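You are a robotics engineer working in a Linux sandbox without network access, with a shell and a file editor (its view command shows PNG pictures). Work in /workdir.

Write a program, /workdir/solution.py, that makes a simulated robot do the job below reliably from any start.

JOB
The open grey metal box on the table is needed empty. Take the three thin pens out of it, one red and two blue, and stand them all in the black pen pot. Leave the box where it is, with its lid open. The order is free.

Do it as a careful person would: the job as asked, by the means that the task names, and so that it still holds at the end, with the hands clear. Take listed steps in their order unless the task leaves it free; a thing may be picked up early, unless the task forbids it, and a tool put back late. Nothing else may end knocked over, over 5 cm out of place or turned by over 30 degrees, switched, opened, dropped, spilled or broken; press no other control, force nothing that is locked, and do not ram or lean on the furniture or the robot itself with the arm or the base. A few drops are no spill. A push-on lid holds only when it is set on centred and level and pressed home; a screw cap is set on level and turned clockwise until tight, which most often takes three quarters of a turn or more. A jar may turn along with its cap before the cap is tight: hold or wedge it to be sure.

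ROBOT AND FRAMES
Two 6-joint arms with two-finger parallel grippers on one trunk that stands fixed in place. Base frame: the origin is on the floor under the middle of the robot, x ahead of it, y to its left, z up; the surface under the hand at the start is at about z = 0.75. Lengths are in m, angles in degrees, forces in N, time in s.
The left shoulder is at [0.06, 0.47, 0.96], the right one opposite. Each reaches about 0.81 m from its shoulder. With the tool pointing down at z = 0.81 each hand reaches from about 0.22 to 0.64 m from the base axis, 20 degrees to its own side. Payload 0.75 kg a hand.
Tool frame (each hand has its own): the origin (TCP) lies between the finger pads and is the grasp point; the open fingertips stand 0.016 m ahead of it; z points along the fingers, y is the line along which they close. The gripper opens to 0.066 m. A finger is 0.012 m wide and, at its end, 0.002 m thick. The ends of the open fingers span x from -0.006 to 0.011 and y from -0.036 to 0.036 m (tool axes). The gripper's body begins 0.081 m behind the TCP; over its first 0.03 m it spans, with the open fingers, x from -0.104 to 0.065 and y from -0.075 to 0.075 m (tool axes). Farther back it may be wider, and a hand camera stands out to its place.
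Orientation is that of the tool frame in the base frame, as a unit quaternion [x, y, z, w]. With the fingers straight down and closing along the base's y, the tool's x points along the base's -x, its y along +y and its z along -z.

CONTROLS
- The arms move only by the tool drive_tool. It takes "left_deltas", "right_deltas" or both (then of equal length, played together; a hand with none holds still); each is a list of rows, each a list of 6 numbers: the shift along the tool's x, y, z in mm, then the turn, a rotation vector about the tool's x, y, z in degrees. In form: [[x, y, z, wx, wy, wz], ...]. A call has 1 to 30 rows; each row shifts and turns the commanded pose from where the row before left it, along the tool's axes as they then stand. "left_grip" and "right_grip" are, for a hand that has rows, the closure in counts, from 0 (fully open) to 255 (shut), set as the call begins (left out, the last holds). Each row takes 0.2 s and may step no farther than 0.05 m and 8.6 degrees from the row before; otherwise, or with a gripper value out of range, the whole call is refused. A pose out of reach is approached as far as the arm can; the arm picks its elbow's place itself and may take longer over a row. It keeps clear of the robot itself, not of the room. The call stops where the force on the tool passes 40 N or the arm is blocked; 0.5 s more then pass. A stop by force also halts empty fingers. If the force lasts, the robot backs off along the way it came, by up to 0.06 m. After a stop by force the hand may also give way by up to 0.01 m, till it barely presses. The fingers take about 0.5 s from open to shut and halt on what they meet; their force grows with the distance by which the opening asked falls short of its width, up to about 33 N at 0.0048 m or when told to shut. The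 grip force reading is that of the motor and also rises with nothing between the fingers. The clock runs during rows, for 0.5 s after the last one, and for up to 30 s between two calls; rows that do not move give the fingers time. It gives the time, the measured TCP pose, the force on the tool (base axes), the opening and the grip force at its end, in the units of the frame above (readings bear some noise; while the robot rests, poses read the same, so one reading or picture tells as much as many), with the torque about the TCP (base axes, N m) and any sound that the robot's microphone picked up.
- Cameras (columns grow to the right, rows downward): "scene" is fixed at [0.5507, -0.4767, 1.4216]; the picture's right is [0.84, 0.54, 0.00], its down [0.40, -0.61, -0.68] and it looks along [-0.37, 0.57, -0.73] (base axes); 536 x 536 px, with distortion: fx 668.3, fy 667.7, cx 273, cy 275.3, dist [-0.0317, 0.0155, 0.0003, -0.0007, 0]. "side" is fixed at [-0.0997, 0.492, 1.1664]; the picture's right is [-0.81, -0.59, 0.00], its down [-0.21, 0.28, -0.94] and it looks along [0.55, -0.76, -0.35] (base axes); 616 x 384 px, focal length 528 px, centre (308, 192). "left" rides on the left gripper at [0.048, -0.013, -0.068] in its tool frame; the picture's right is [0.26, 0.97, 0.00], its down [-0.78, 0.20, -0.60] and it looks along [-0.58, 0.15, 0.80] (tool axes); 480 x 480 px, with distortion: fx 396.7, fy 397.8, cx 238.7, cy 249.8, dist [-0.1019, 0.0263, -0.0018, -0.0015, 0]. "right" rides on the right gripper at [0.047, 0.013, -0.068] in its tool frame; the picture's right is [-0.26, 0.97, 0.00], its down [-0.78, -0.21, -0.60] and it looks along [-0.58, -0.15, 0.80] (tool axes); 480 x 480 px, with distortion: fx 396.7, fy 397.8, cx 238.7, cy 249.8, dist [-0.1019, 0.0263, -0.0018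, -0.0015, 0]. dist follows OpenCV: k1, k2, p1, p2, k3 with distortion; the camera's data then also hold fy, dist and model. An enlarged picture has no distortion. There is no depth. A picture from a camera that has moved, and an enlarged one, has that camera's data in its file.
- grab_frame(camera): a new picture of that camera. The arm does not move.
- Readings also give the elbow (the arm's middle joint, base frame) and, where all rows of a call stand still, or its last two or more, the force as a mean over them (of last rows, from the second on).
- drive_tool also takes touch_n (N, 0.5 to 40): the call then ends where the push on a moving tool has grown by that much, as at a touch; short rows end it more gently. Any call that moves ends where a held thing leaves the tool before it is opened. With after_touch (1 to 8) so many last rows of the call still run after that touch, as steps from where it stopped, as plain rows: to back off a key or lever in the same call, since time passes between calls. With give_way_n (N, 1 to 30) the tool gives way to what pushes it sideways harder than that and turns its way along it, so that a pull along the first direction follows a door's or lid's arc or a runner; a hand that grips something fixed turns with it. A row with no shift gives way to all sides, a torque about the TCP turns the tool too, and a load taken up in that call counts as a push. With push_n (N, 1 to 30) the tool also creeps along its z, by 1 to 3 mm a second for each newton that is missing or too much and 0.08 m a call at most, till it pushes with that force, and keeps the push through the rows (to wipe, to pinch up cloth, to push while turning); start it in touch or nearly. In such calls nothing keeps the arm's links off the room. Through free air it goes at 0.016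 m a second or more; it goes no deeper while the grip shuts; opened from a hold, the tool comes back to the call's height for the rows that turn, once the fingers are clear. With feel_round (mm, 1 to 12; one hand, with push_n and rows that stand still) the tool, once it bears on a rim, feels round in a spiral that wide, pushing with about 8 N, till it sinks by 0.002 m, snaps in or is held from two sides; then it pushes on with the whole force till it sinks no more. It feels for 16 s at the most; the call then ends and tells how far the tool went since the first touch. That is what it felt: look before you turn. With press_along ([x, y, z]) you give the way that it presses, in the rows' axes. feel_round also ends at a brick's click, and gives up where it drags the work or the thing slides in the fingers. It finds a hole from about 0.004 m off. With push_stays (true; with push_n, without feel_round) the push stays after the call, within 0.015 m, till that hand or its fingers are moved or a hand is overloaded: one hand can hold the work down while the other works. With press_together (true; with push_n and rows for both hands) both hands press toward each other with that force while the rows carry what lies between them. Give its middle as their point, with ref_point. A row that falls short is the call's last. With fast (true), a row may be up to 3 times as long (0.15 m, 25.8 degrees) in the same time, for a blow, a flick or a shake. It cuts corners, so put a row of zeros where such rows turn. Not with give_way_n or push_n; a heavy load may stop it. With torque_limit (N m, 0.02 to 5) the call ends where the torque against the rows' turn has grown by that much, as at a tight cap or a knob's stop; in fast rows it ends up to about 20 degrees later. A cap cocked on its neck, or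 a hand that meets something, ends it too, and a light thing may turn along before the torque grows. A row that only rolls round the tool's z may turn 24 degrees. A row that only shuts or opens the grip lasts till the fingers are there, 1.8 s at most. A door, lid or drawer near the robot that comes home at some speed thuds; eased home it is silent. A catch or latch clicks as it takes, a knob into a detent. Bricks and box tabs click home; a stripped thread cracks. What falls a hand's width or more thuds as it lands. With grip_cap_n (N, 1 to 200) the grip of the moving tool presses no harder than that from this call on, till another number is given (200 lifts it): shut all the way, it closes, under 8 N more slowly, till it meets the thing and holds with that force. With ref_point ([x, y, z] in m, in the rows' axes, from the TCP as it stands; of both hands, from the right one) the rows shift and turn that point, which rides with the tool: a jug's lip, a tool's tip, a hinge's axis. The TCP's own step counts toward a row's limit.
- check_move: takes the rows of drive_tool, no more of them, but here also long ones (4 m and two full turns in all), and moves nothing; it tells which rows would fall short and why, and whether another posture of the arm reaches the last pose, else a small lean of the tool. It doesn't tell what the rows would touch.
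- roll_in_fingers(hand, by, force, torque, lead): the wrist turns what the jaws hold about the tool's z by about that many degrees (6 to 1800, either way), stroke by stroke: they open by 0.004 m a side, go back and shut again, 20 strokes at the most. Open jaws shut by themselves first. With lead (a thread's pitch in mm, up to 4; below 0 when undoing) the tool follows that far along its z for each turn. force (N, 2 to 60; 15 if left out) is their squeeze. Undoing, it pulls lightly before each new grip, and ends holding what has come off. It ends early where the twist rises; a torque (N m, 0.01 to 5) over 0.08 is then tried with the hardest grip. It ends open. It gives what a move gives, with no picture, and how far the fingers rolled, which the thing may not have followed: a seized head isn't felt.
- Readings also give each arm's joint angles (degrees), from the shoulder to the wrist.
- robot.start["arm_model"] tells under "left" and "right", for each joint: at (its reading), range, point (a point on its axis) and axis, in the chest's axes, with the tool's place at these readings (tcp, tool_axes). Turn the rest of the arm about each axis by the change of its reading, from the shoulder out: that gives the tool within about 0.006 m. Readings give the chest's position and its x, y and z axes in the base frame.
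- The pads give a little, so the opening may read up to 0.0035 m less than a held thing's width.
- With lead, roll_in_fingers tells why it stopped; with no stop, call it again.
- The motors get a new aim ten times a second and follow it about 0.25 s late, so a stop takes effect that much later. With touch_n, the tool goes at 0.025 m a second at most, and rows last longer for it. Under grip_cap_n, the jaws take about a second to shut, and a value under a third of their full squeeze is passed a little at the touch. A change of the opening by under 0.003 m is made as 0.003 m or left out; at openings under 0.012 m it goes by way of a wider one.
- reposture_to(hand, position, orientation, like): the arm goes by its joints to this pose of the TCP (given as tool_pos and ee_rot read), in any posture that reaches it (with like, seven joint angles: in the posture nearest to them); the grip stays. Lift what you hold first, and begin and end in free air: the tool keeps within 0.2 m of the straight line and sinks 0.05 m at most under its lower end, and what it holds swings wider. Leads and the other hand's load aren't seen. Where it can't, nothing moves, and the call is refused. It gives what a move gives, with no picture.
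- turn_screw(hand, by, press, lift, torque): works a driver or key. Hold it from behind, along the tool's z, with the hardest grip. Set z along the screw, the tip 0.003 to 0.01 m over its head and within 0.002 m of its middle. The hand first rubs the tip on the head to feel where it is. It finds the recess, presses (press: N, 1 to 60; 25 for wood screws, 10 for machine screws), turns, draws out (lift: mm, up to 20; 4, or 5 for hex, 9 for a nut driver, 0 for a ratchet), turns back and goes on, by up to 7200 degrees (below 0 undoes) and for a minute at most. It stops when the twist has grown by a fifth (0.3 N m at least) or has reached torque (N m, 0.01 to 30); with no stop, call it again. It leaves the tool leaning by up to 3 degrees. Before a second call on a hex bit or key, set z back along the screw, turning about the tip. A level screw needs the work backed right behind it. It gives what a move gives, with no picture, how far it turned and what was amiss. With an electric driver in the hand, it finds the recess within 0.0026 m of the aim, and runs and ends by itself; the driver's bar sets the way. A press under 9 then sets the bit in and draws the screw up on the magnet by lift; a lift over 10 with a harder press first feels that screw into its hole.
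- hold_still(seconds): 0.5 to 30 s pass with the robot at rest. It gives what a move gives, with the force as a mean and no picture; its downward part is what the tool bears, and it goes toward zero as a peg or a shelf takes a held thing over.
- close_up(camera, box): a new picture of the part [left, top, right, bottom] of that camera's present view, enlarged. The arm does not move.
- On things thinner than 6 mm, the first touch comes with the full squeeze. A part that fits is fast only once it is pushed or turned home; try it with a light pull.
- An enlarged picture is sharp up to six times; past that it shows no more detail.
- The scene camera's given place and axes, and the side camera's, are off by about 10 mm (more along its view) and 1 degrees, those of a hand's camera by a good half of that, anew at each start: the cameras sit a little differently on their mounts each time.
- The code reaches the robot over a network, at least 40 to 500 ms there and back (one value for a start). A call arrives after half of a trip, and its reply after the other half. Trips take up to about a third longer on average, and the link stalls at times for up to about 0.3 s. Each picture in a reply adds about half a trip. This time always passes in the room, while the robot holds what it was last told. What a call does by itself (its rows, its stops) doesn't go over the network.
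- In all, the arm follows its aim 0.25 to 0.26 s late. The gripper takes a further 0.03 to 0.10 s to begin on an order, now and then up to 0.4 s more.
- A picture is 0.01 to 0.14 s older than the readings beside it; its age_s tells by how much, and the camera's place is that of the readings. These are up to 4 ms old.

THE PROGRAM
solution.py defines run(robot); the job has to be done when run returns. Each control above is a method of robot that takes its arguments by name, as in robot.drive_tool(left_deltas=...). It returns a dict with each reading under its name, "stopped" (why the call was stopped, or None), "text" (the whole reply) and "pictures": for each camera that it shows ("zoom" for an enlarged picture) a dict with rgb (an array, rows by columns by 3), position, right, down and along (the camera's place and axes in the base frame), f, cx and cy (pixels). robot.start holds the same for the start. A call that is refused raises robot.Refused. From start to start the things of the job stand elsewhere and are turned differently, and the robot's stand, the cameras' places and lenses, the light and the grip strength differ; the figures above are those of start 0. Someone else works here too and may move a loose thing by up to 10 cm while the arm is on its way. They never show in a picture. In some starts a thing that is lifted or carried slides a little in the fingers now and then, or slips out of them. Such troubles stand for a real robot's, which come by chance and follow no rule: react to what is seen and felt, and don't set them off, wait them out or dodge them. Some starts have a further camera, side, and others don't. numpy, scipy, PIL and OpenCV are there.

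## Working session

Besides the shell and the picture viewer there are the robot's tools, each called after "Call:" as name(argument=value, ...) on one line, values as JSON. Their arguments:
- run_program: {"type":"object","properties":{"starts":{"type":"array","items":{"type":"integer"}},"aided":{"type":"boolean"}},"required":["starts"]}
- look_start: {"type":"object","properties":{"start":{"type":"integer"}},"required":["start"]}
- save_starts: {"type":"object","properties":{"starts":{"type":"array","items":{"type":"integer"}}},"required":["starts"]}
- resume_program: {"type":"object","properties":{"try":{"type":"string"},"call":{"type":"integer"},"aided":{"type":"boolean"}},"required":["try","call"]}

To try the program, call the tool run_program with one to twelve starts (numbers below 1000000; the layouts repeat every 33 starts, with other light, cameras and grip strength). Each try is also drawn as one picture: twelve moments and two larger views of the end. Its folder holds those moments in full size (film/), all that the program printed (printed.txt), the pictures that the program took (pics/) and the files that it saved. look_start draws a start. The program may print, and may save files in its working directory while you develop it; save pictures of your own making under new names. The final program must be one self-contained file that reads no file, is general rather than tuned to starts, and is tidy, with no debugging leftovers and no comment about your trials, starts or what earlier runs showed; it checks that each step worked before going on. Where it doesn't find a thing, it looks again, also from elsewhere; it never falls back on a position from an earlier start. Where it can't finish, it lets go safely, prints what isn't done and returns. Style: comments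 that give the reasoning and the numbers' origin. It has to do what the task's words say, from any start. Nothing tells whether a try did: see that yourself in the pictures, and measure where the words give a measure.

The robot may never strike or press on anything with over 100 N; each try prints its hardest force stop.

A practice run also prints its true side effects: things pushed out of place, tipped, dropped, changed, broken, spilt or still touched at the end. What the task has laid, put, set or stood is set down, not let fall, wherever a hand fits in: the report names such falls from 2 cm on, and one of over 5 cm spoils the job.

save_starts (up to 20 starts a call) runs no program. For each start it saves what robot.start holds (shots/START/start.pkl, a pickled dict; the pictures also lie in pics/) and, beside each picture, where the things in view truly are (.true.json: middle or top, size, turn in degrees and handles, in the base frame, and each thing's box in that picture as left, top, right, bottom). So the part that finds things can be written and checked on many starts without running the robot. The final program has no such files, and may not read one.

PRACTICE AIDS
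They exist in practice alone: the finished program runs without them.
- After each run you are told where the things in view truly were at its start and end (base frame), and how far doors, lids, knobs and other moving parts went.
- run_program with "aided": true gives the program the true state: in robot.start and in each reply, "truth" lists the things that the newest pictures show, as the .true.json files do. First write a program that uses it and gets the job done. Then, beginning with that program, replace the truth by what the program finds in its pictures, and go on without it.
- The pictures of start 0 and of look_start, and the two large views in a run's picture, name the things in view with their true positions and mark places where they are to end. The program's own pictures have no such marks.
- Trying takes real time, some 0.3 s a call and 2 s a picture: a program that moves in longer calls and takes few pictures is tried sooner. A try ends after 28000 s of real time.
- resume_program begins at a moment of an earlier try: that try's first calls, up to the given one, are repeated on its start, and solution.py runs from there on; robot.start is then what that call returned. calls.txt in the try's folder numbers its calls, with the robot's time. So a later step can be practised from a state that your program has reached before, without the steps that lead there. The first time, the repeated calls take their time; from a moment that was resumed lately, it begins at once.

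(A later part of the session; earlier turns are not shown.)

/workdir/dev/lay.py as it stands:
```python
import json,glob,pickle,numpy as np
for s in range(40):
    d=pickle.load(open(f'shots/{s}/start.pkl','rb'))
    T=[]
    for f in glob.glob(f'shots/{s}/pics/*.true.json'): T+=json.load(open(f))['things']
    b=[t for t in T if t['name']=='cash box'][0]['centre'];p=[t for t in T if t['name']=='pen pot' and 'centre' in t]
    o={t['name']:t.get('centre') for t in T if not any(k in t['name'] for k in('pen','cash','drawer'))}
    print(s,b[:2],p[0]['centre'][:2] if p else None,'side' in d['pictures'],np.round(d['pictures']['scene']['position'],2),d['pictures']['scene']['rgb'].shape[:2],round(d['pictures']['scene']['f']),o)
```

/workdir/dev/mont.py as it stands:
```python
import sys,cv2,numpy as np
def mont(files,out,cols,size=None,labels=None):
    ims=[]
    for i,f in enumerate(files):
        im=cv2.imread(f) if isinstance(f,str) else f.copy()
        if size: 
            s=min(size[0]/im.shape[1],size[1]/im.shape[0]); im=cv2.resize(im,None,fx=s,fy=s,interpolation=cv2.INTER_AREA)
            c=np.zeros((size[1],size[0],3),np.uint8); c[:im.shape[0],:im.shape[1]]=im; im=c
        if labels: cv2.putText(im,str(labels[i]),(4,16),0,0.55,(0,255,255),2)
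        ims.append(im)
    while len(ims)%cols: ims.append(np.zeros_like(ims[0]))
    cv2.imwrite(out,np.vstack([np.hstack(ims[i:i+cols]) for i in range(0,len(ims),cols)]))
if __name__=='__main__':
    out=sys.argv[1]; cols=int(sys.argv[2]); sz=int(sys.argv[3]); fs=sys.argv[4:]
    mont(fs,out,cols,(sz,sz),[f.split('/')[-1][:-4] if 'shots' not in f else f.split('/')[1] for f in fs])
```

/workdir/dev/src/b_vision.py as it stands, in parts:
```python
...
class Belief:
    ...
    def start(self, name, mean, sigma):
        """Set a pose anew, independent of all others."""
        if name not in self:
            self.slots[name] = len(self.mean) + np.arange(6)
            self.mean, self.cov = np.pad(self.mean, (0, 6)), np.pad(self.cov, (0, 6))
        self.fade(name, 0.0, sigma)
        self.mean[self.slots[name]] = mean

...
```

View /workdir/runs/011_start4/film.png

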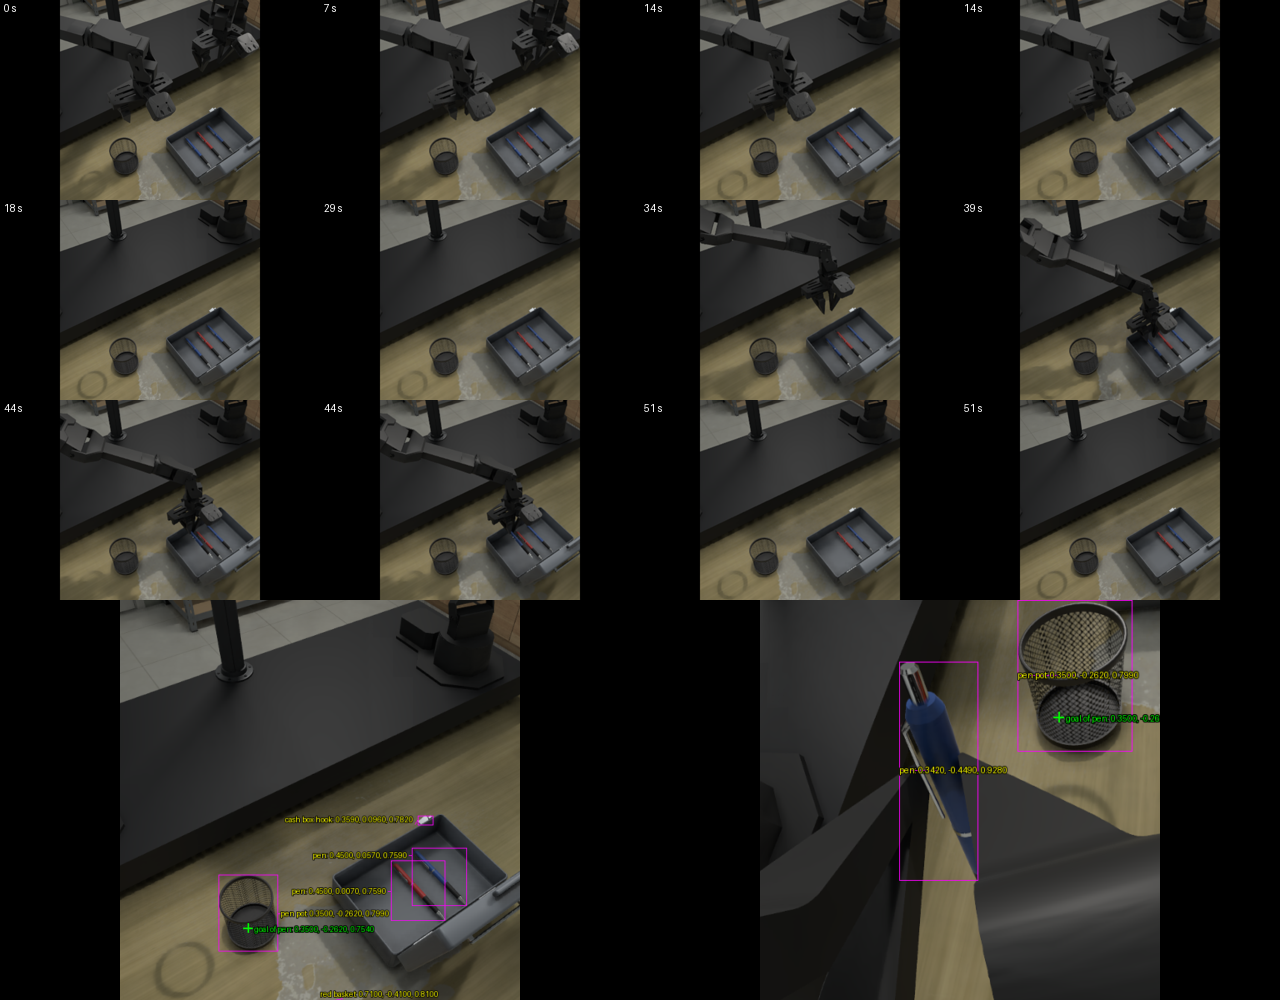

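```bash
cd /workdir && python dev/lay.py | cut -c1-250 | head -34; python dev/mont.py /tmp/m.jpg 2 640 start0/pics/000_side.png $(ls shots/{1,2,3,4,5,6,7,8,9}/pics/*side.png 2>/dev/null | head -5)
```

```text
0 [0.402, 0.05] [0.377, -0.154] True [ 0.55 -0.48  1.42] (536, 536) 668 {}
1 [0.452, 0.07] [0.475, -0.155] True [ 0.58 -0.46  1.45] (536, 536) 601 {}
2 [0.502, 0.228] [0.414, -0.094] True [0.8  0.44 1.45] (536, 536) 608 {}
3 [0.577, 0.15] [0.475, -0.045] True [ 0.78 -0.3   1.45] (536, 536) 585 {}
4 [0.452, 0.007] [0.35, -0.262] True [ 0.72 -0.36  1.48] (536, 536) 642 {'small flat parcel': [0.626, -0.345, 0.761], 'long flat parcel': [0.686, -0.357, 0.814], 'red basket': [0.71, -0.41, 0.81]}
5 [0.498, 0.1] [0.564, -0.097] True [ 0.5  -0.52  1.39] (536, 536) 640 {}
6 [0.498, 0.05] [0.471, -0.235] True [0.5  0.39 1.47] (536, 536) 623 {}
7 [0.452, 0.175] [0.484, -0.061] True [ 0.51 -0.41  1.45] (536, 536) 607 {}
8 [0.502, 0.239] [0.438, 0.037] True [-0.18  0.4   1.32] (536, 536) 557 {}
9 [0.452, 0.242] [0.347, 0.004] True [ 0.6  -0.2   1.56] (536, 536) 704 {}
10 [0.452, 0.168] [0.365, -0.035] True [-0.18  0.48  1.28] (536, 536) 575 {}
11 [0.36, 0.05] [0.418, -0.224] True [ 0.66 -0.46  1.43] (536, 536) 559 {'small flat parcel': [0.626, -0.445, 0.761]}
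12 [0.452, 0.246] [0.545, -0.068] True [0.61 0.64 1.46] (536, 536) 687 {}
13 [0.418, 0.15] [0.377, -0.156] True [0.26 0.59 1.37] (536, 536) 704 {}
14 [0.452, -0.01] [0.326, -0.249] True [0.5  0.49 1.33] (536, 536) 663 {'small flat parcel': [0.626, -0.395, 0.761], 'long flat parcel': [0.686, -0.407, 0.814]}
15 [0.387, 0.15] [0.265, -0.068] True [0.77 0.14 1.44] (536, 536) 704 {}
16 [0.452, -0.072] [0.436, -0.344] True [0.62 0.24 1.47] (536, 536) 603 {'small flat parcel': [0.626, -0.394, 0.761], 'long flat parcel': [0.686, -0.406, 0.814], 'red basket': [0.71, -0.46, 0.81], 'square parcel': [0.648, -0.581, 0.77], 'thin stick p
17 [0.429, 0.15] [0.413, -0.136] True [-0.09  0.38  1.45] (536, 536) 515 {}
18 [0.452, 0.231] [0.38, -0.128] True [-0.16  0.33  1.5 ] (536, 536) 472 {}
19 [0.434, 0.05] [0.31, -0.202] True [-0.13 -0.49  1.34] (536, 536) 686 {}
20 [0.502, -0.027] [0.562, -0.218] True [0.65 0.42 1.38] (536, 536) 645 {'small flat parcel': [0.676, -0.444, 0.761]}
21 [0.371, 0.05] [0.384, -0.318] True [ 0.77 -0.31  1.47] (536, 536) 598 {'small flat parcel': [0.626, -0.445, 0.761]}
22 [0.452, -0.036] [0.375, -0.358] True [ 0.76 -0.4   1.47] (536, 536) 627 {'small flat parcel': [0.626, -0.345, 0.761], 'long flat parcel': [0.686, -0.357, 0.814]}
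23 [0.452, 0.291] [0.401, 0.022] True [-0.25  0.38  1.3 ] (536, 536) 574 {}
24 [0.407, 0.1] [0.319, -0.183] True [0.71 0.2  1.48] (536, 536) 633 {}
25 [0.452, 0.017] [0.402, -0.183] True [ 0.75 -0.41  1.38] (536, 536) 660 {'small flat parcel': [0.626, -0.345, 0.761], 'long flat parcel': [0.686, -0.357, 0.814], 'red basket': [0.71, -0.41, 0.81]}
26 [0.521, 0.05] [0.516, -0.194] True [0.62 0.52 1.34] (536, 536) 652 {}
27 [0.455, 0.15] [0.504, -0.142] True [0.35 0.61 1.39] (536, 536) 660 {}
28 [0.419, 0.05] [0.364, -0.178] True [ 0.58 -0.58  1.32] (536, 536) 649 {}
29 [0.452, 0.007] [0.397, -0.35] True [ 0.72 -0.5   1.46] (536, 536) 571 {'small flat parcel': [0.626, -0.344, 0.761], 'long flat parcel': [0.686, -0.356, 0.814], 'red basket': [0.71, -0.41, 0.81]}
30 [0.504, 0.05] [0.429, -0.192] True [ 0.76 -0.57  1.75] (536, 536) 704 {}
31 [0.452, -0.079] [0.404, -0.28] True [0.59 0.41 1.29] (536, 536) 669 {'small flat parcel': [0.626, -0.395, 0.761], 'long flat parcel': [0.686, -0.407, 0.814]}
32 [0.533, 0.1] [0.615, -0.123] True [0.52 0.62 1.31] (536, 536) 704 {}
33 [0.402, 0.05] [0.377, -0.154] True [ 0.73 -0.27  1.43] (536, 536) 626 {}
```

View /tmp/m.jpg

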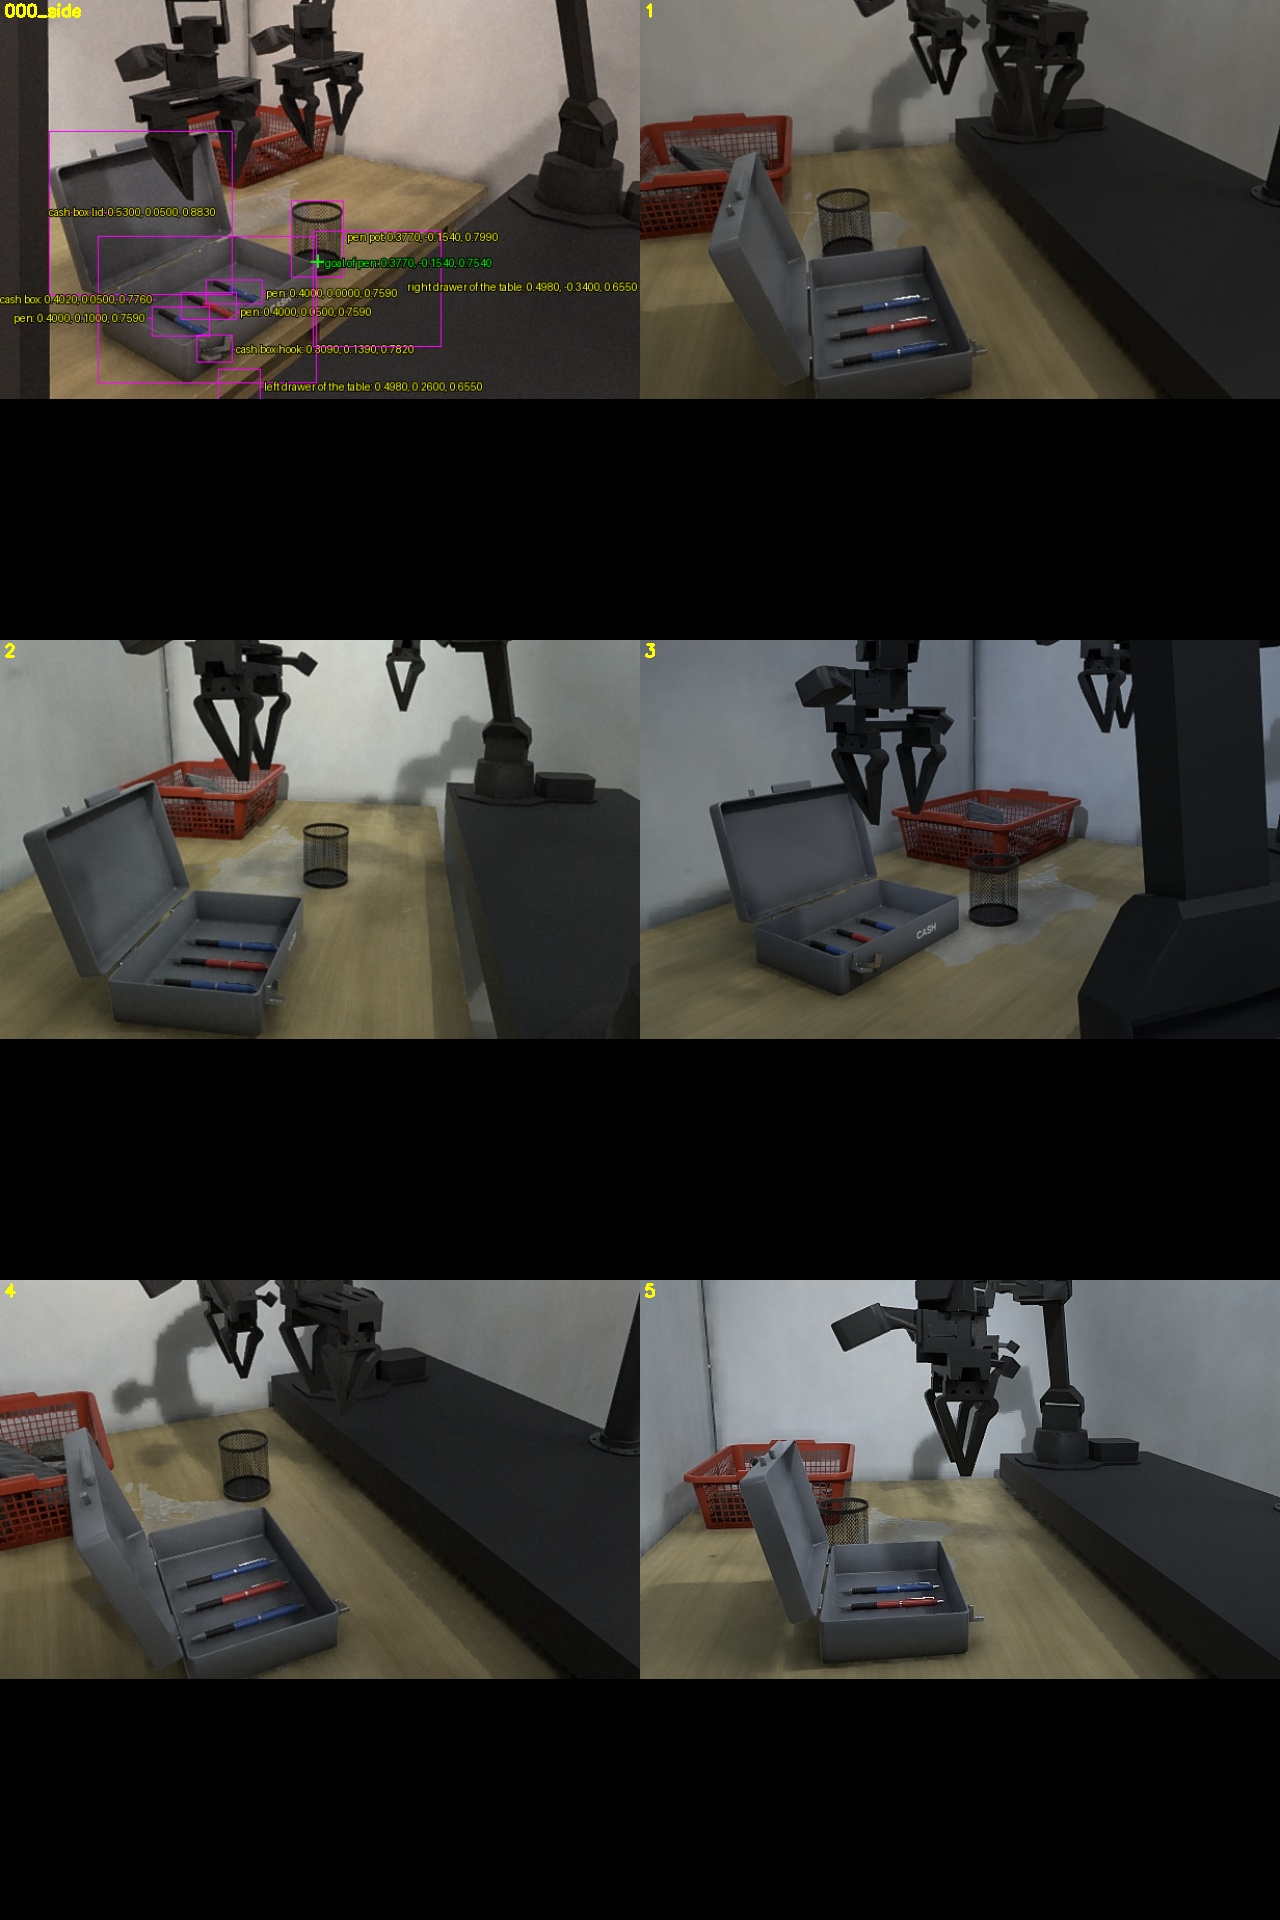

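```bash
cd /workdir && python dev/mont.py /tmp/m.jpg 3 440 runs/011_start3/v0{25,28,30,50,53,55,76,79,81}.jpg; python - <<'E'
import pickle,numpy as np
for r in ('011_start3','011_start2'):
    log=pickle.load(open(f'/workdir/runs/{r}/log.pkl','rb'))
    for i,(n,kw,rp) in enumerate(log):
        if n=='grab_frame' and rp.get('truth'):
            print(r,i,kw['camera'],[ {k:v for k,v in t.items() if k in('centre','yaw','tilt','foot_top_z')} for t in rp['truth'] if t['name']=='pen' and t['centre'][2]>0.77])
E
```

```text
011_start3 2 left []
011_start3 4 left []
011_start3 6 right []
011_start3 8 right []
011_start3 11 scene []
011_start3 14 left []
011_start3 16 left []
011_start3 23 left [{'centre': [0.387, 0.203, 0.954], 'yaw': 164.0, 'tilt': 87, 'foot_top_z': [0.882, 1.025]}]
011_start3 25 left [{'centre': [0.393, 0.199, 0.955], 'yaw': -1.0, 'tilt': 91, 'foot_top_z': [0.884, 1.026]}]
011_start3 28 scene [{'centre': [0.466, -0.046, 0.956], 'yaw': -12.0, 'tilt': 91, 'foot_top_z': [0.885, 1.027]}]
011_start3 30 left [{'centre': [0.452, -0.046, 0.864], 'yaw': 129.0, 'tilt': 90, 'foot_top_z': [0.793, 0.935]}]
011_start3 36 left [{'centre': [0.472, -0.04, 0.812], 'yaw': -68.0, 'tilt': 125, 'foot_top_z': [0.751, 0.873]}]
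011_start3 39 left [{'centre': [0.472, -0.04, 0.812], 'yaw': -68.0, 'tilt': 125, 'foot_top_z': [0.751, 0.873]}]
011_start3 41 left [{'centre': [0.472, -0.04, 0.812], 'yaw': -68.0, 'tilt': 125, 'foot_top_z': [0.751, 0.873]}]
011_start3 48 left [{'centre': [0.472, -0.04, 0.812], 'yaw': -68.0, 'tilt': 125, 'foot_top_z': [0.751, 0.873]}, {'centre': [0.355, 0.194, 0.952], 'yaw': -177.0, 'tilt': 88, 'foot_top_z': [0.881, 1.023]}]
011_start3 50 left [{'centre': [0.472, -0.04, 0.812], 'yaw': -68.0, 'tilt': 125, 'foot_top_z': [0.751, 0.873]}, {'centre': [0.36, 0.194, 0.952], 'yaw': -166.0, 'tilt': 90, 'foot_top_z': [0.88, 1.023]}]
011_start3 53 scene [{'centre': [0.472, -0.04, 0.812], 'yaw': -68.0, 'tilt': 125, 'foot_top_z': [0.751, 0.873]}, {'centre': [0.477, -0.035, 0.947], 'yaw': -178.0, 'tilt': 89, 'foot_top_z': [0.876, 1.019]}]
011_start3 55 left [{'centre': [0.48, -0.039, 0.812], 'yaw': -78.0, 'tilt': 125, 'foot_top_z': [0.751, 0.874]}, {'centre': [0.469, -0.029, 0.86], 'yaw': -175.0, 'tilt': 89, 'foot_top_z': [0.788, 0.931]}]
011_start3 61 left [{'centre': [0.481, -0.038, 0.812], 'yaw': -76.0, 'tilt': 125, 'foot_top_z': [0.751, 0.874]}, {'centre': [0.476, -0.052, 0.813], 'yaw': 136.0, 'tilt': 56, 'foot_top_z': [0.751, 0.875]}]
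011_start3 65 left [{'centre': [0.481, -0.038, 0.812], 'yaw': -76.0, 'tilt': 125, 'foot_top_z': [0.751, 0.874]}, {'centre': [0.476, -0.052, 0.813], 'yaw': 136.0, 'tilt': 56, 'foot_top_z': [0.751, 0.875]}]
011_start3 67 left [{'centre': [0.481, -0.038, 0.812], 'yaw': -76.0, 'tilt': 125, 'foot_top_z': [0.751, 0.874]}, {'centre': [0.476, -0.052, 0.813], 'yaw': 136.0, 'tilt': 56, 'foot_top_z': [0.751, 0.875]}]
011_start3 74 left [{'centre': [0.364, 0.198, 0.956], 'yaw': 180.0, 'tilt': 89, 'foot_top_z': [0.885, 1.028]}, {'centre': [0.481, -0.038, 0.812], 'yaw': -76.0, 'tilt': 125, 'foot_top_z': [0.751, 0.874]}, {'centre': [0.476, -0.052, 0.813], 'yaw': 136.0, 'tilt': 56, 'foot_top_z': [0.751, 0.875]}]
011_start3 76 left [{'centre': [0.373, 0.198, 0.95], 'yaw': 178.0, 'tilt': 90, 'foot_top_z': [0.879, 1.022]}, {'centre': [0.481, -0.038, 0.812], 'yaw': -76.0, 'tilt': 125, 'foot_top_z': [0.751, 0.874]}, {'centre': [0.476, -0.052, 0.813], 'yaw': 136.0, 'tilt': 56, 'foot_top_z': [0.751, 0.875]}]
011_start3 79 scene [{'centre': [0.473, -0.054, 0.957], 'yaw': -162.0, 'tilt': 90, 'foot_top_z': [0.886, 1.028]}, {'centre': [0.481, -0.038, 0.812], 'yaw': -76.0, 'tilt': 125, 'foot_top_z': [0.751, 0.874]}, {'centre': [0.476, -0.052, 0.813], 'yaw': 136.0, 'tilt': 56, 'foot_top_z': [0.751, 0.875]}]
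011_start3 81 left [{'centre': [0.46, -0.054, 0.862], 'yaw': 175.0, 'tilt': 90, 'foot_top_z': [0.791, 0.933]}, {'centre': [0.481, -0.038, 0.812], 'yaw': -76.0, 'tilt': 125, 'foot_top_z': [0.751, 0.874]}, {'centre': [0.476, -0.052, 0.813], 'yaw': 136.0, 'tilt': 56, 'foot_top_z': [0.751, 0.875]}]
011_start3 87 left [{'centre': [0.467, -0.043, 0.814], 'yaw': -90.0, 'tilt': 117, 'foot_top_z': [0.75, 0.878]}, {'centre': [0.488, -0.043, 0.813], 'yaw': -78.0, 'tilt': 124, 'foot_top_z': [0.751, 0.874]}, {'centre': [0.482, -0.054, 0.812], 'yaw': 135.0, 'tilt': 56, 'foot_top_z': [0.75, 0.874]}]
011_start2 2 left []
011_start2 4 left []
011_start2 6 right []
011_start2 8 right []
011_start2 11 scene []
011_start2 14 left []
011_start2 16 left []
011_start2 23 left [{'centre': [0.33, 0.142, 0.962], 'yaw': 14.0, 'tilt': 90, 'foot_top_z': [0.891, 1.034]}]
011_start2 25 left [{'centre': [0.325, 0.146, 0.965], 'yaw': 25.0, 'tilt': 88, 'foot_top_z': [0.894, 1.036]}]
011_start2 28 scene [{'centre': [0.409, -0.094, 0.953], 'yaw': 29.0, 'tilt': 88, 'foot_top_z': [0.881, 1.024]}]
011_start2 30 left [{'centre': [0.408, -0.098, 0.869], 'yaw': 22.0, 'tilt': 89, 'foot_top_z': [0.798, 0.941]}]
011_start2 36 left [{'centre': [0.392, -0.105, 0.823], 'yaw': 19.0, 'tilt': 87, 'foot_top_z': [0.753, 0.894]}]
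011_start2 40 left [{'centre': [0.392, -0.105, 0.823], 'yaw': 19.0, 'tilt': 87, 'foot_top_z': [0.753, 0.894]}]
```

View /tmp/m.jpg

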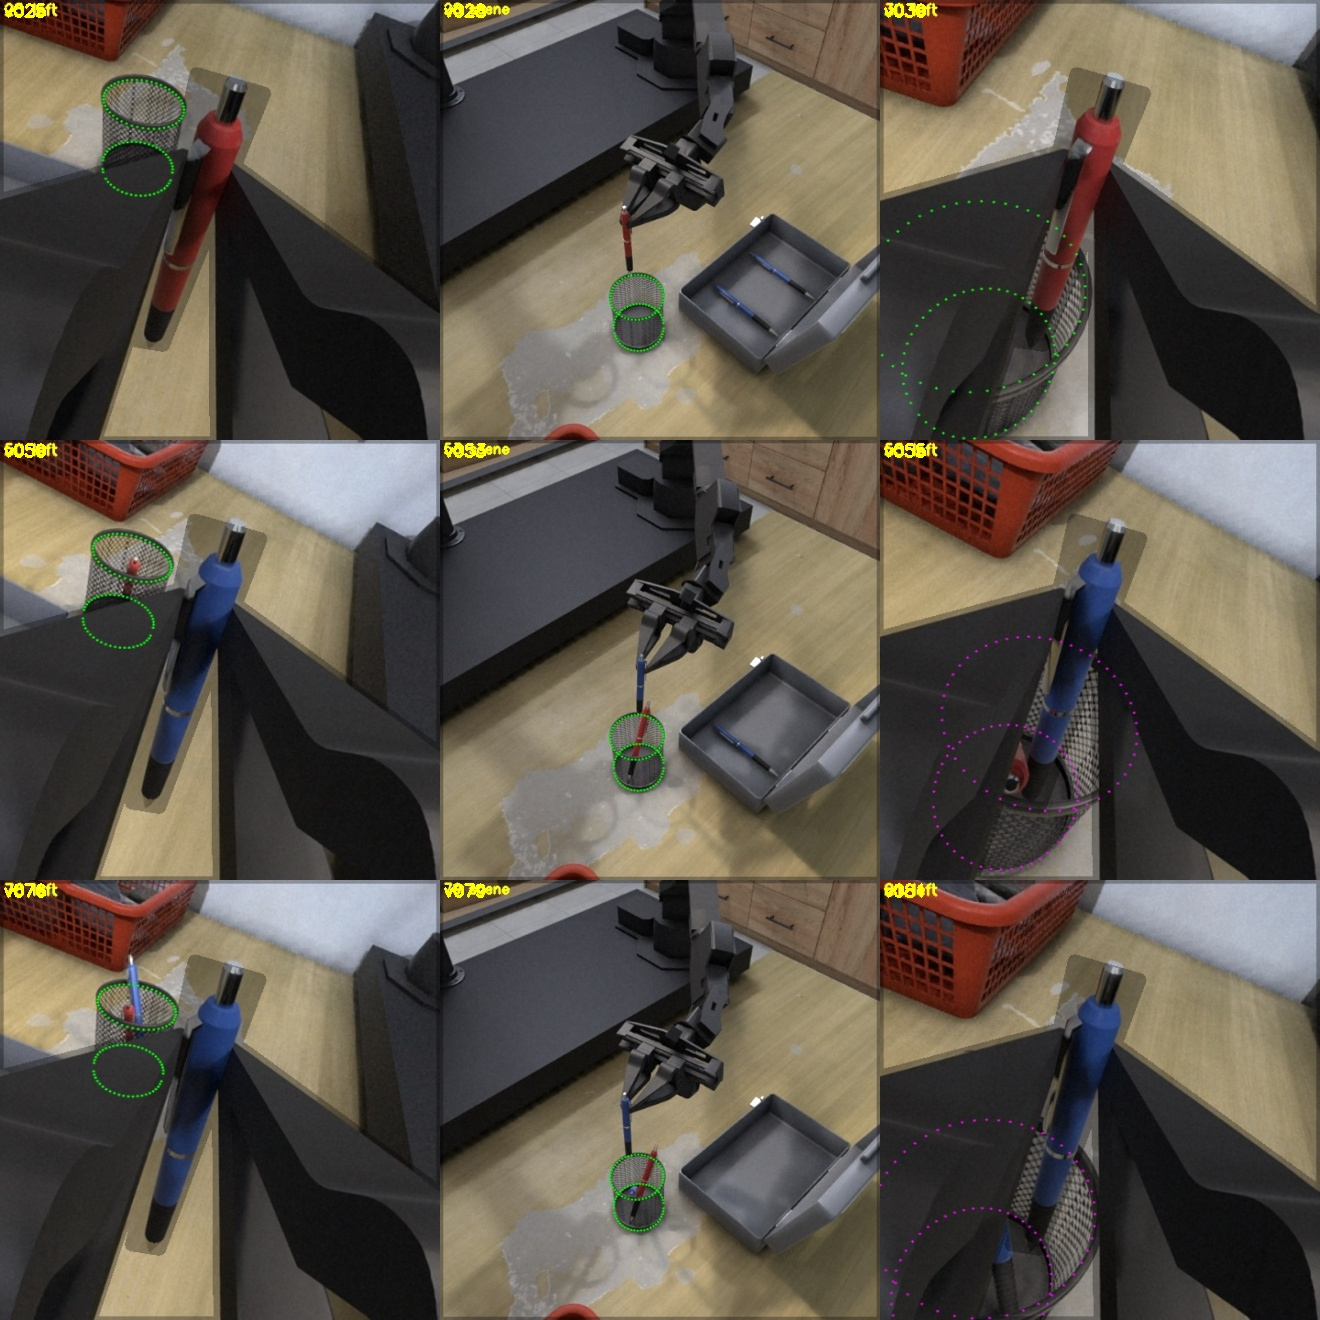

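```bash
cd /workdir && python - <<'E'
import pickle,numpy as np,cv2,glob
def pic(r,i):
    log=pickle.load(open(f'runs/{r}/log.pkl','rb'));n,kw,rp=log[i];return rp['pictures'][kw['camera']]['rgb']
out=[]
for r,i,(x,y,w) in (('011_start1',23,(290,120,140)),('011_start3',36,(90,50,160)),('011_start3',87,(90,50,160)),('011_start3',79,(180,310,130)),('011_start3',81,(140,250,230)),('011_start2',36,(90,50,180))):
    a=pic(r,i)[y:y+w,x:x+w,::-1];out.append(cv2.resize(np.clip(a*1.5,0,255).astype(np.uint8),(400,400),interpolation=cv2.INTER_CUBIC))
cv2.imwrite('/tmp/m.jpg',np.vstack([np.hstack(out[:3]),np.hstack(out[3:])]))
print([ 'side' in pickle.load(open(f'shots/{s}/start.pkl','rb'))['pictures'] for s in range(40)].count(False))
E
```

```text
0
```

View /tmp/m.jpg

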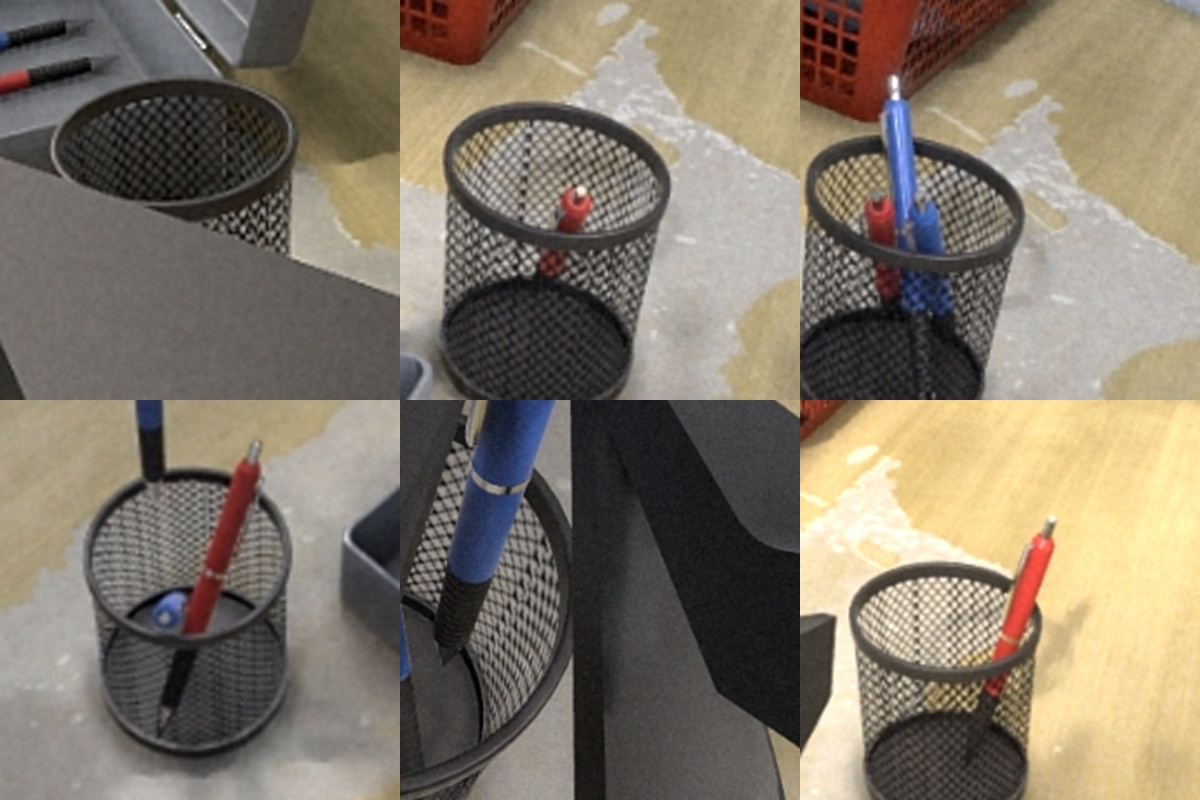

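```bash
cd /workdir && cat dev/t6.py | head -50; python - <<'E'
import pickle,collections
for s in (4,25,28,37):
    log=pickle.load(open(f'/workdir/runs/007_start{s}/log.pkl','rb'))
    print(s,collections.Counter((l['kind'],l.get('tag'),l.get('cam')) for l in log))
E
```

```text
import pickle,numpy as np,collections
D=pickle.load(open('dev/shape.pkl','rb'));names={};rows=[];stat=collections.defaultdict(list)
for k,d in enumerate(D):
    for i in np.where(d['open']>0)[0]:
        P=d['P'][i];kind=d['kinds'][i];lab=d['lab'][i];G=d['G'][i];cols=[]
        if lab=='box':
            if P[2]>.06: g=f'lid {kind}';cols=[(g+' y',G[1]*np.sign(P[1])),('lid x',G[0]),('lid x/z',G[0]*(P[2]-.14)/.1)]
            else:
                side='side' if abs(P[1])>.115 else 'far' if P[0]>0 else 'near';lev='top' if P[2]>.03 else 'low';g=f'{side} {lev} {kind}'
                cols=[(g+' out',G[1]*np.sign(P[1]) if side=='side' else G[0]*np.sign(P[0])),(f'{lev} {kind} z',G[2])]
        elif lab=='pot':
            Q=P-d['off'];r=np.r_[Q[:2],0]/np.hypot(*Q[:2]);g='pot '+('rim' if Q[2]>.05 else 'foot far' if Q[2]>.001 else 'foot near')
            cols=[(g+' r',G@r),(g+' z',G[2])]
        else:
            y=P[1]-.05*round(P[1]/.05);mark={-.0137:'ring',.018:'barrel end',.053:'grip end'}.get(round(P[0],4))
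            g='pen '+(mark or ('grip' if kind=='dark step' else 'barrel'))
            cols=[(g,G[0])] if mark else [(g+' r',(G[1]*y+G[2]*(P[2]-.009))/.005)]
        stat[g].append(d['f'][i])
        if d['f'][i]>.3: rows.append((k,i,[(names.setdefault(n,len(names)),c) for n,c in cols]))
import scipy.sparse as sp
n=len(names);A=sp.lil_matrix((len(rows),n+6*len(D)));y=np.zeros(len(rows));bl=y.copy();f=y.copy()
for r,(k,i,cols) in enumerate(rows):
    A[r,n+6*k:n+6*k+6]=D[k]['J'][i];y[r]=D[k]['o'][i];bl[r]=D[k]['blur'];f[r]=D[k]['f'][i]
    for c,v in cols:A[r,c]=v*1e-3
A=A.tocsr();x=np.zeros(A.shape[1]);x0=np.r_[np.zeros(n),np.concatenate([d['dr'] for d in D])];pr=np.r_[[1/9]*n,[1]*6*len(D)]
for _ in range(25):
    w=f**2/(bl**2*.5+3*(y-A@x)**2);H=(A.T@sp.diags(w)@A).toarray()+np.diag(pr);x=np.linalg.solve(H,A.T@(w*y)-pr*x0)
sd=np.sqrt(np.diag(np.linalg.inv(H)))
for a,c in sorted(names.items()):print(f'{a:32s}{x[c]:6.2f} +-{sd[c]:.2f}')
print({g:round(np.mean(v),2) for g,v in sorted(stat.items())});print(np.median(np.abs(y-A@x)))
E=(x+x0)[n:].reshape(-1,6);k=np.array([d['cam']=='scene' for d in D]);print(E[k].mean(0).round(2),E[k].std(0).round(2),E[~k].mean(0).round(2),E[~k].std(0).round(2))
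4 Counter({('go', None, None): 24, ('pic', 'box', 'left'): 8, ('pic', 'box', 'right'): 8, ('pic', 'gap', 'right'): 3, ('pic', 'gap', 'left'): 3, ('start', None, None): 1})
25 Counter({('go', None, None): 24, ('pic', 'box', 'left'): 8, ('pic', 'box', 'right'): 8, ('pic', 'gap', 'right'): 3, ('pic', 'gap', 'left'): 3, ('start', None, None): 1})
28 Counter({('go', None, None): 27, ('pic', 'box', 'left'): 12, ('pic', 'box', 'right'): 7, ('pic', 'gap', 'right'): 3, ('pic', 'gap', 'left'): 3, ('start', None, None): 1})
37 Counter({('go', None, None): 24, ('pic', 'box', 'left'): 8, ('pic', 'box', 'right'): 8, ('pic', 'gap', 'right'): 3, ('pic', 'gap', 'left'): 3, ('start', None, None): 1})
```

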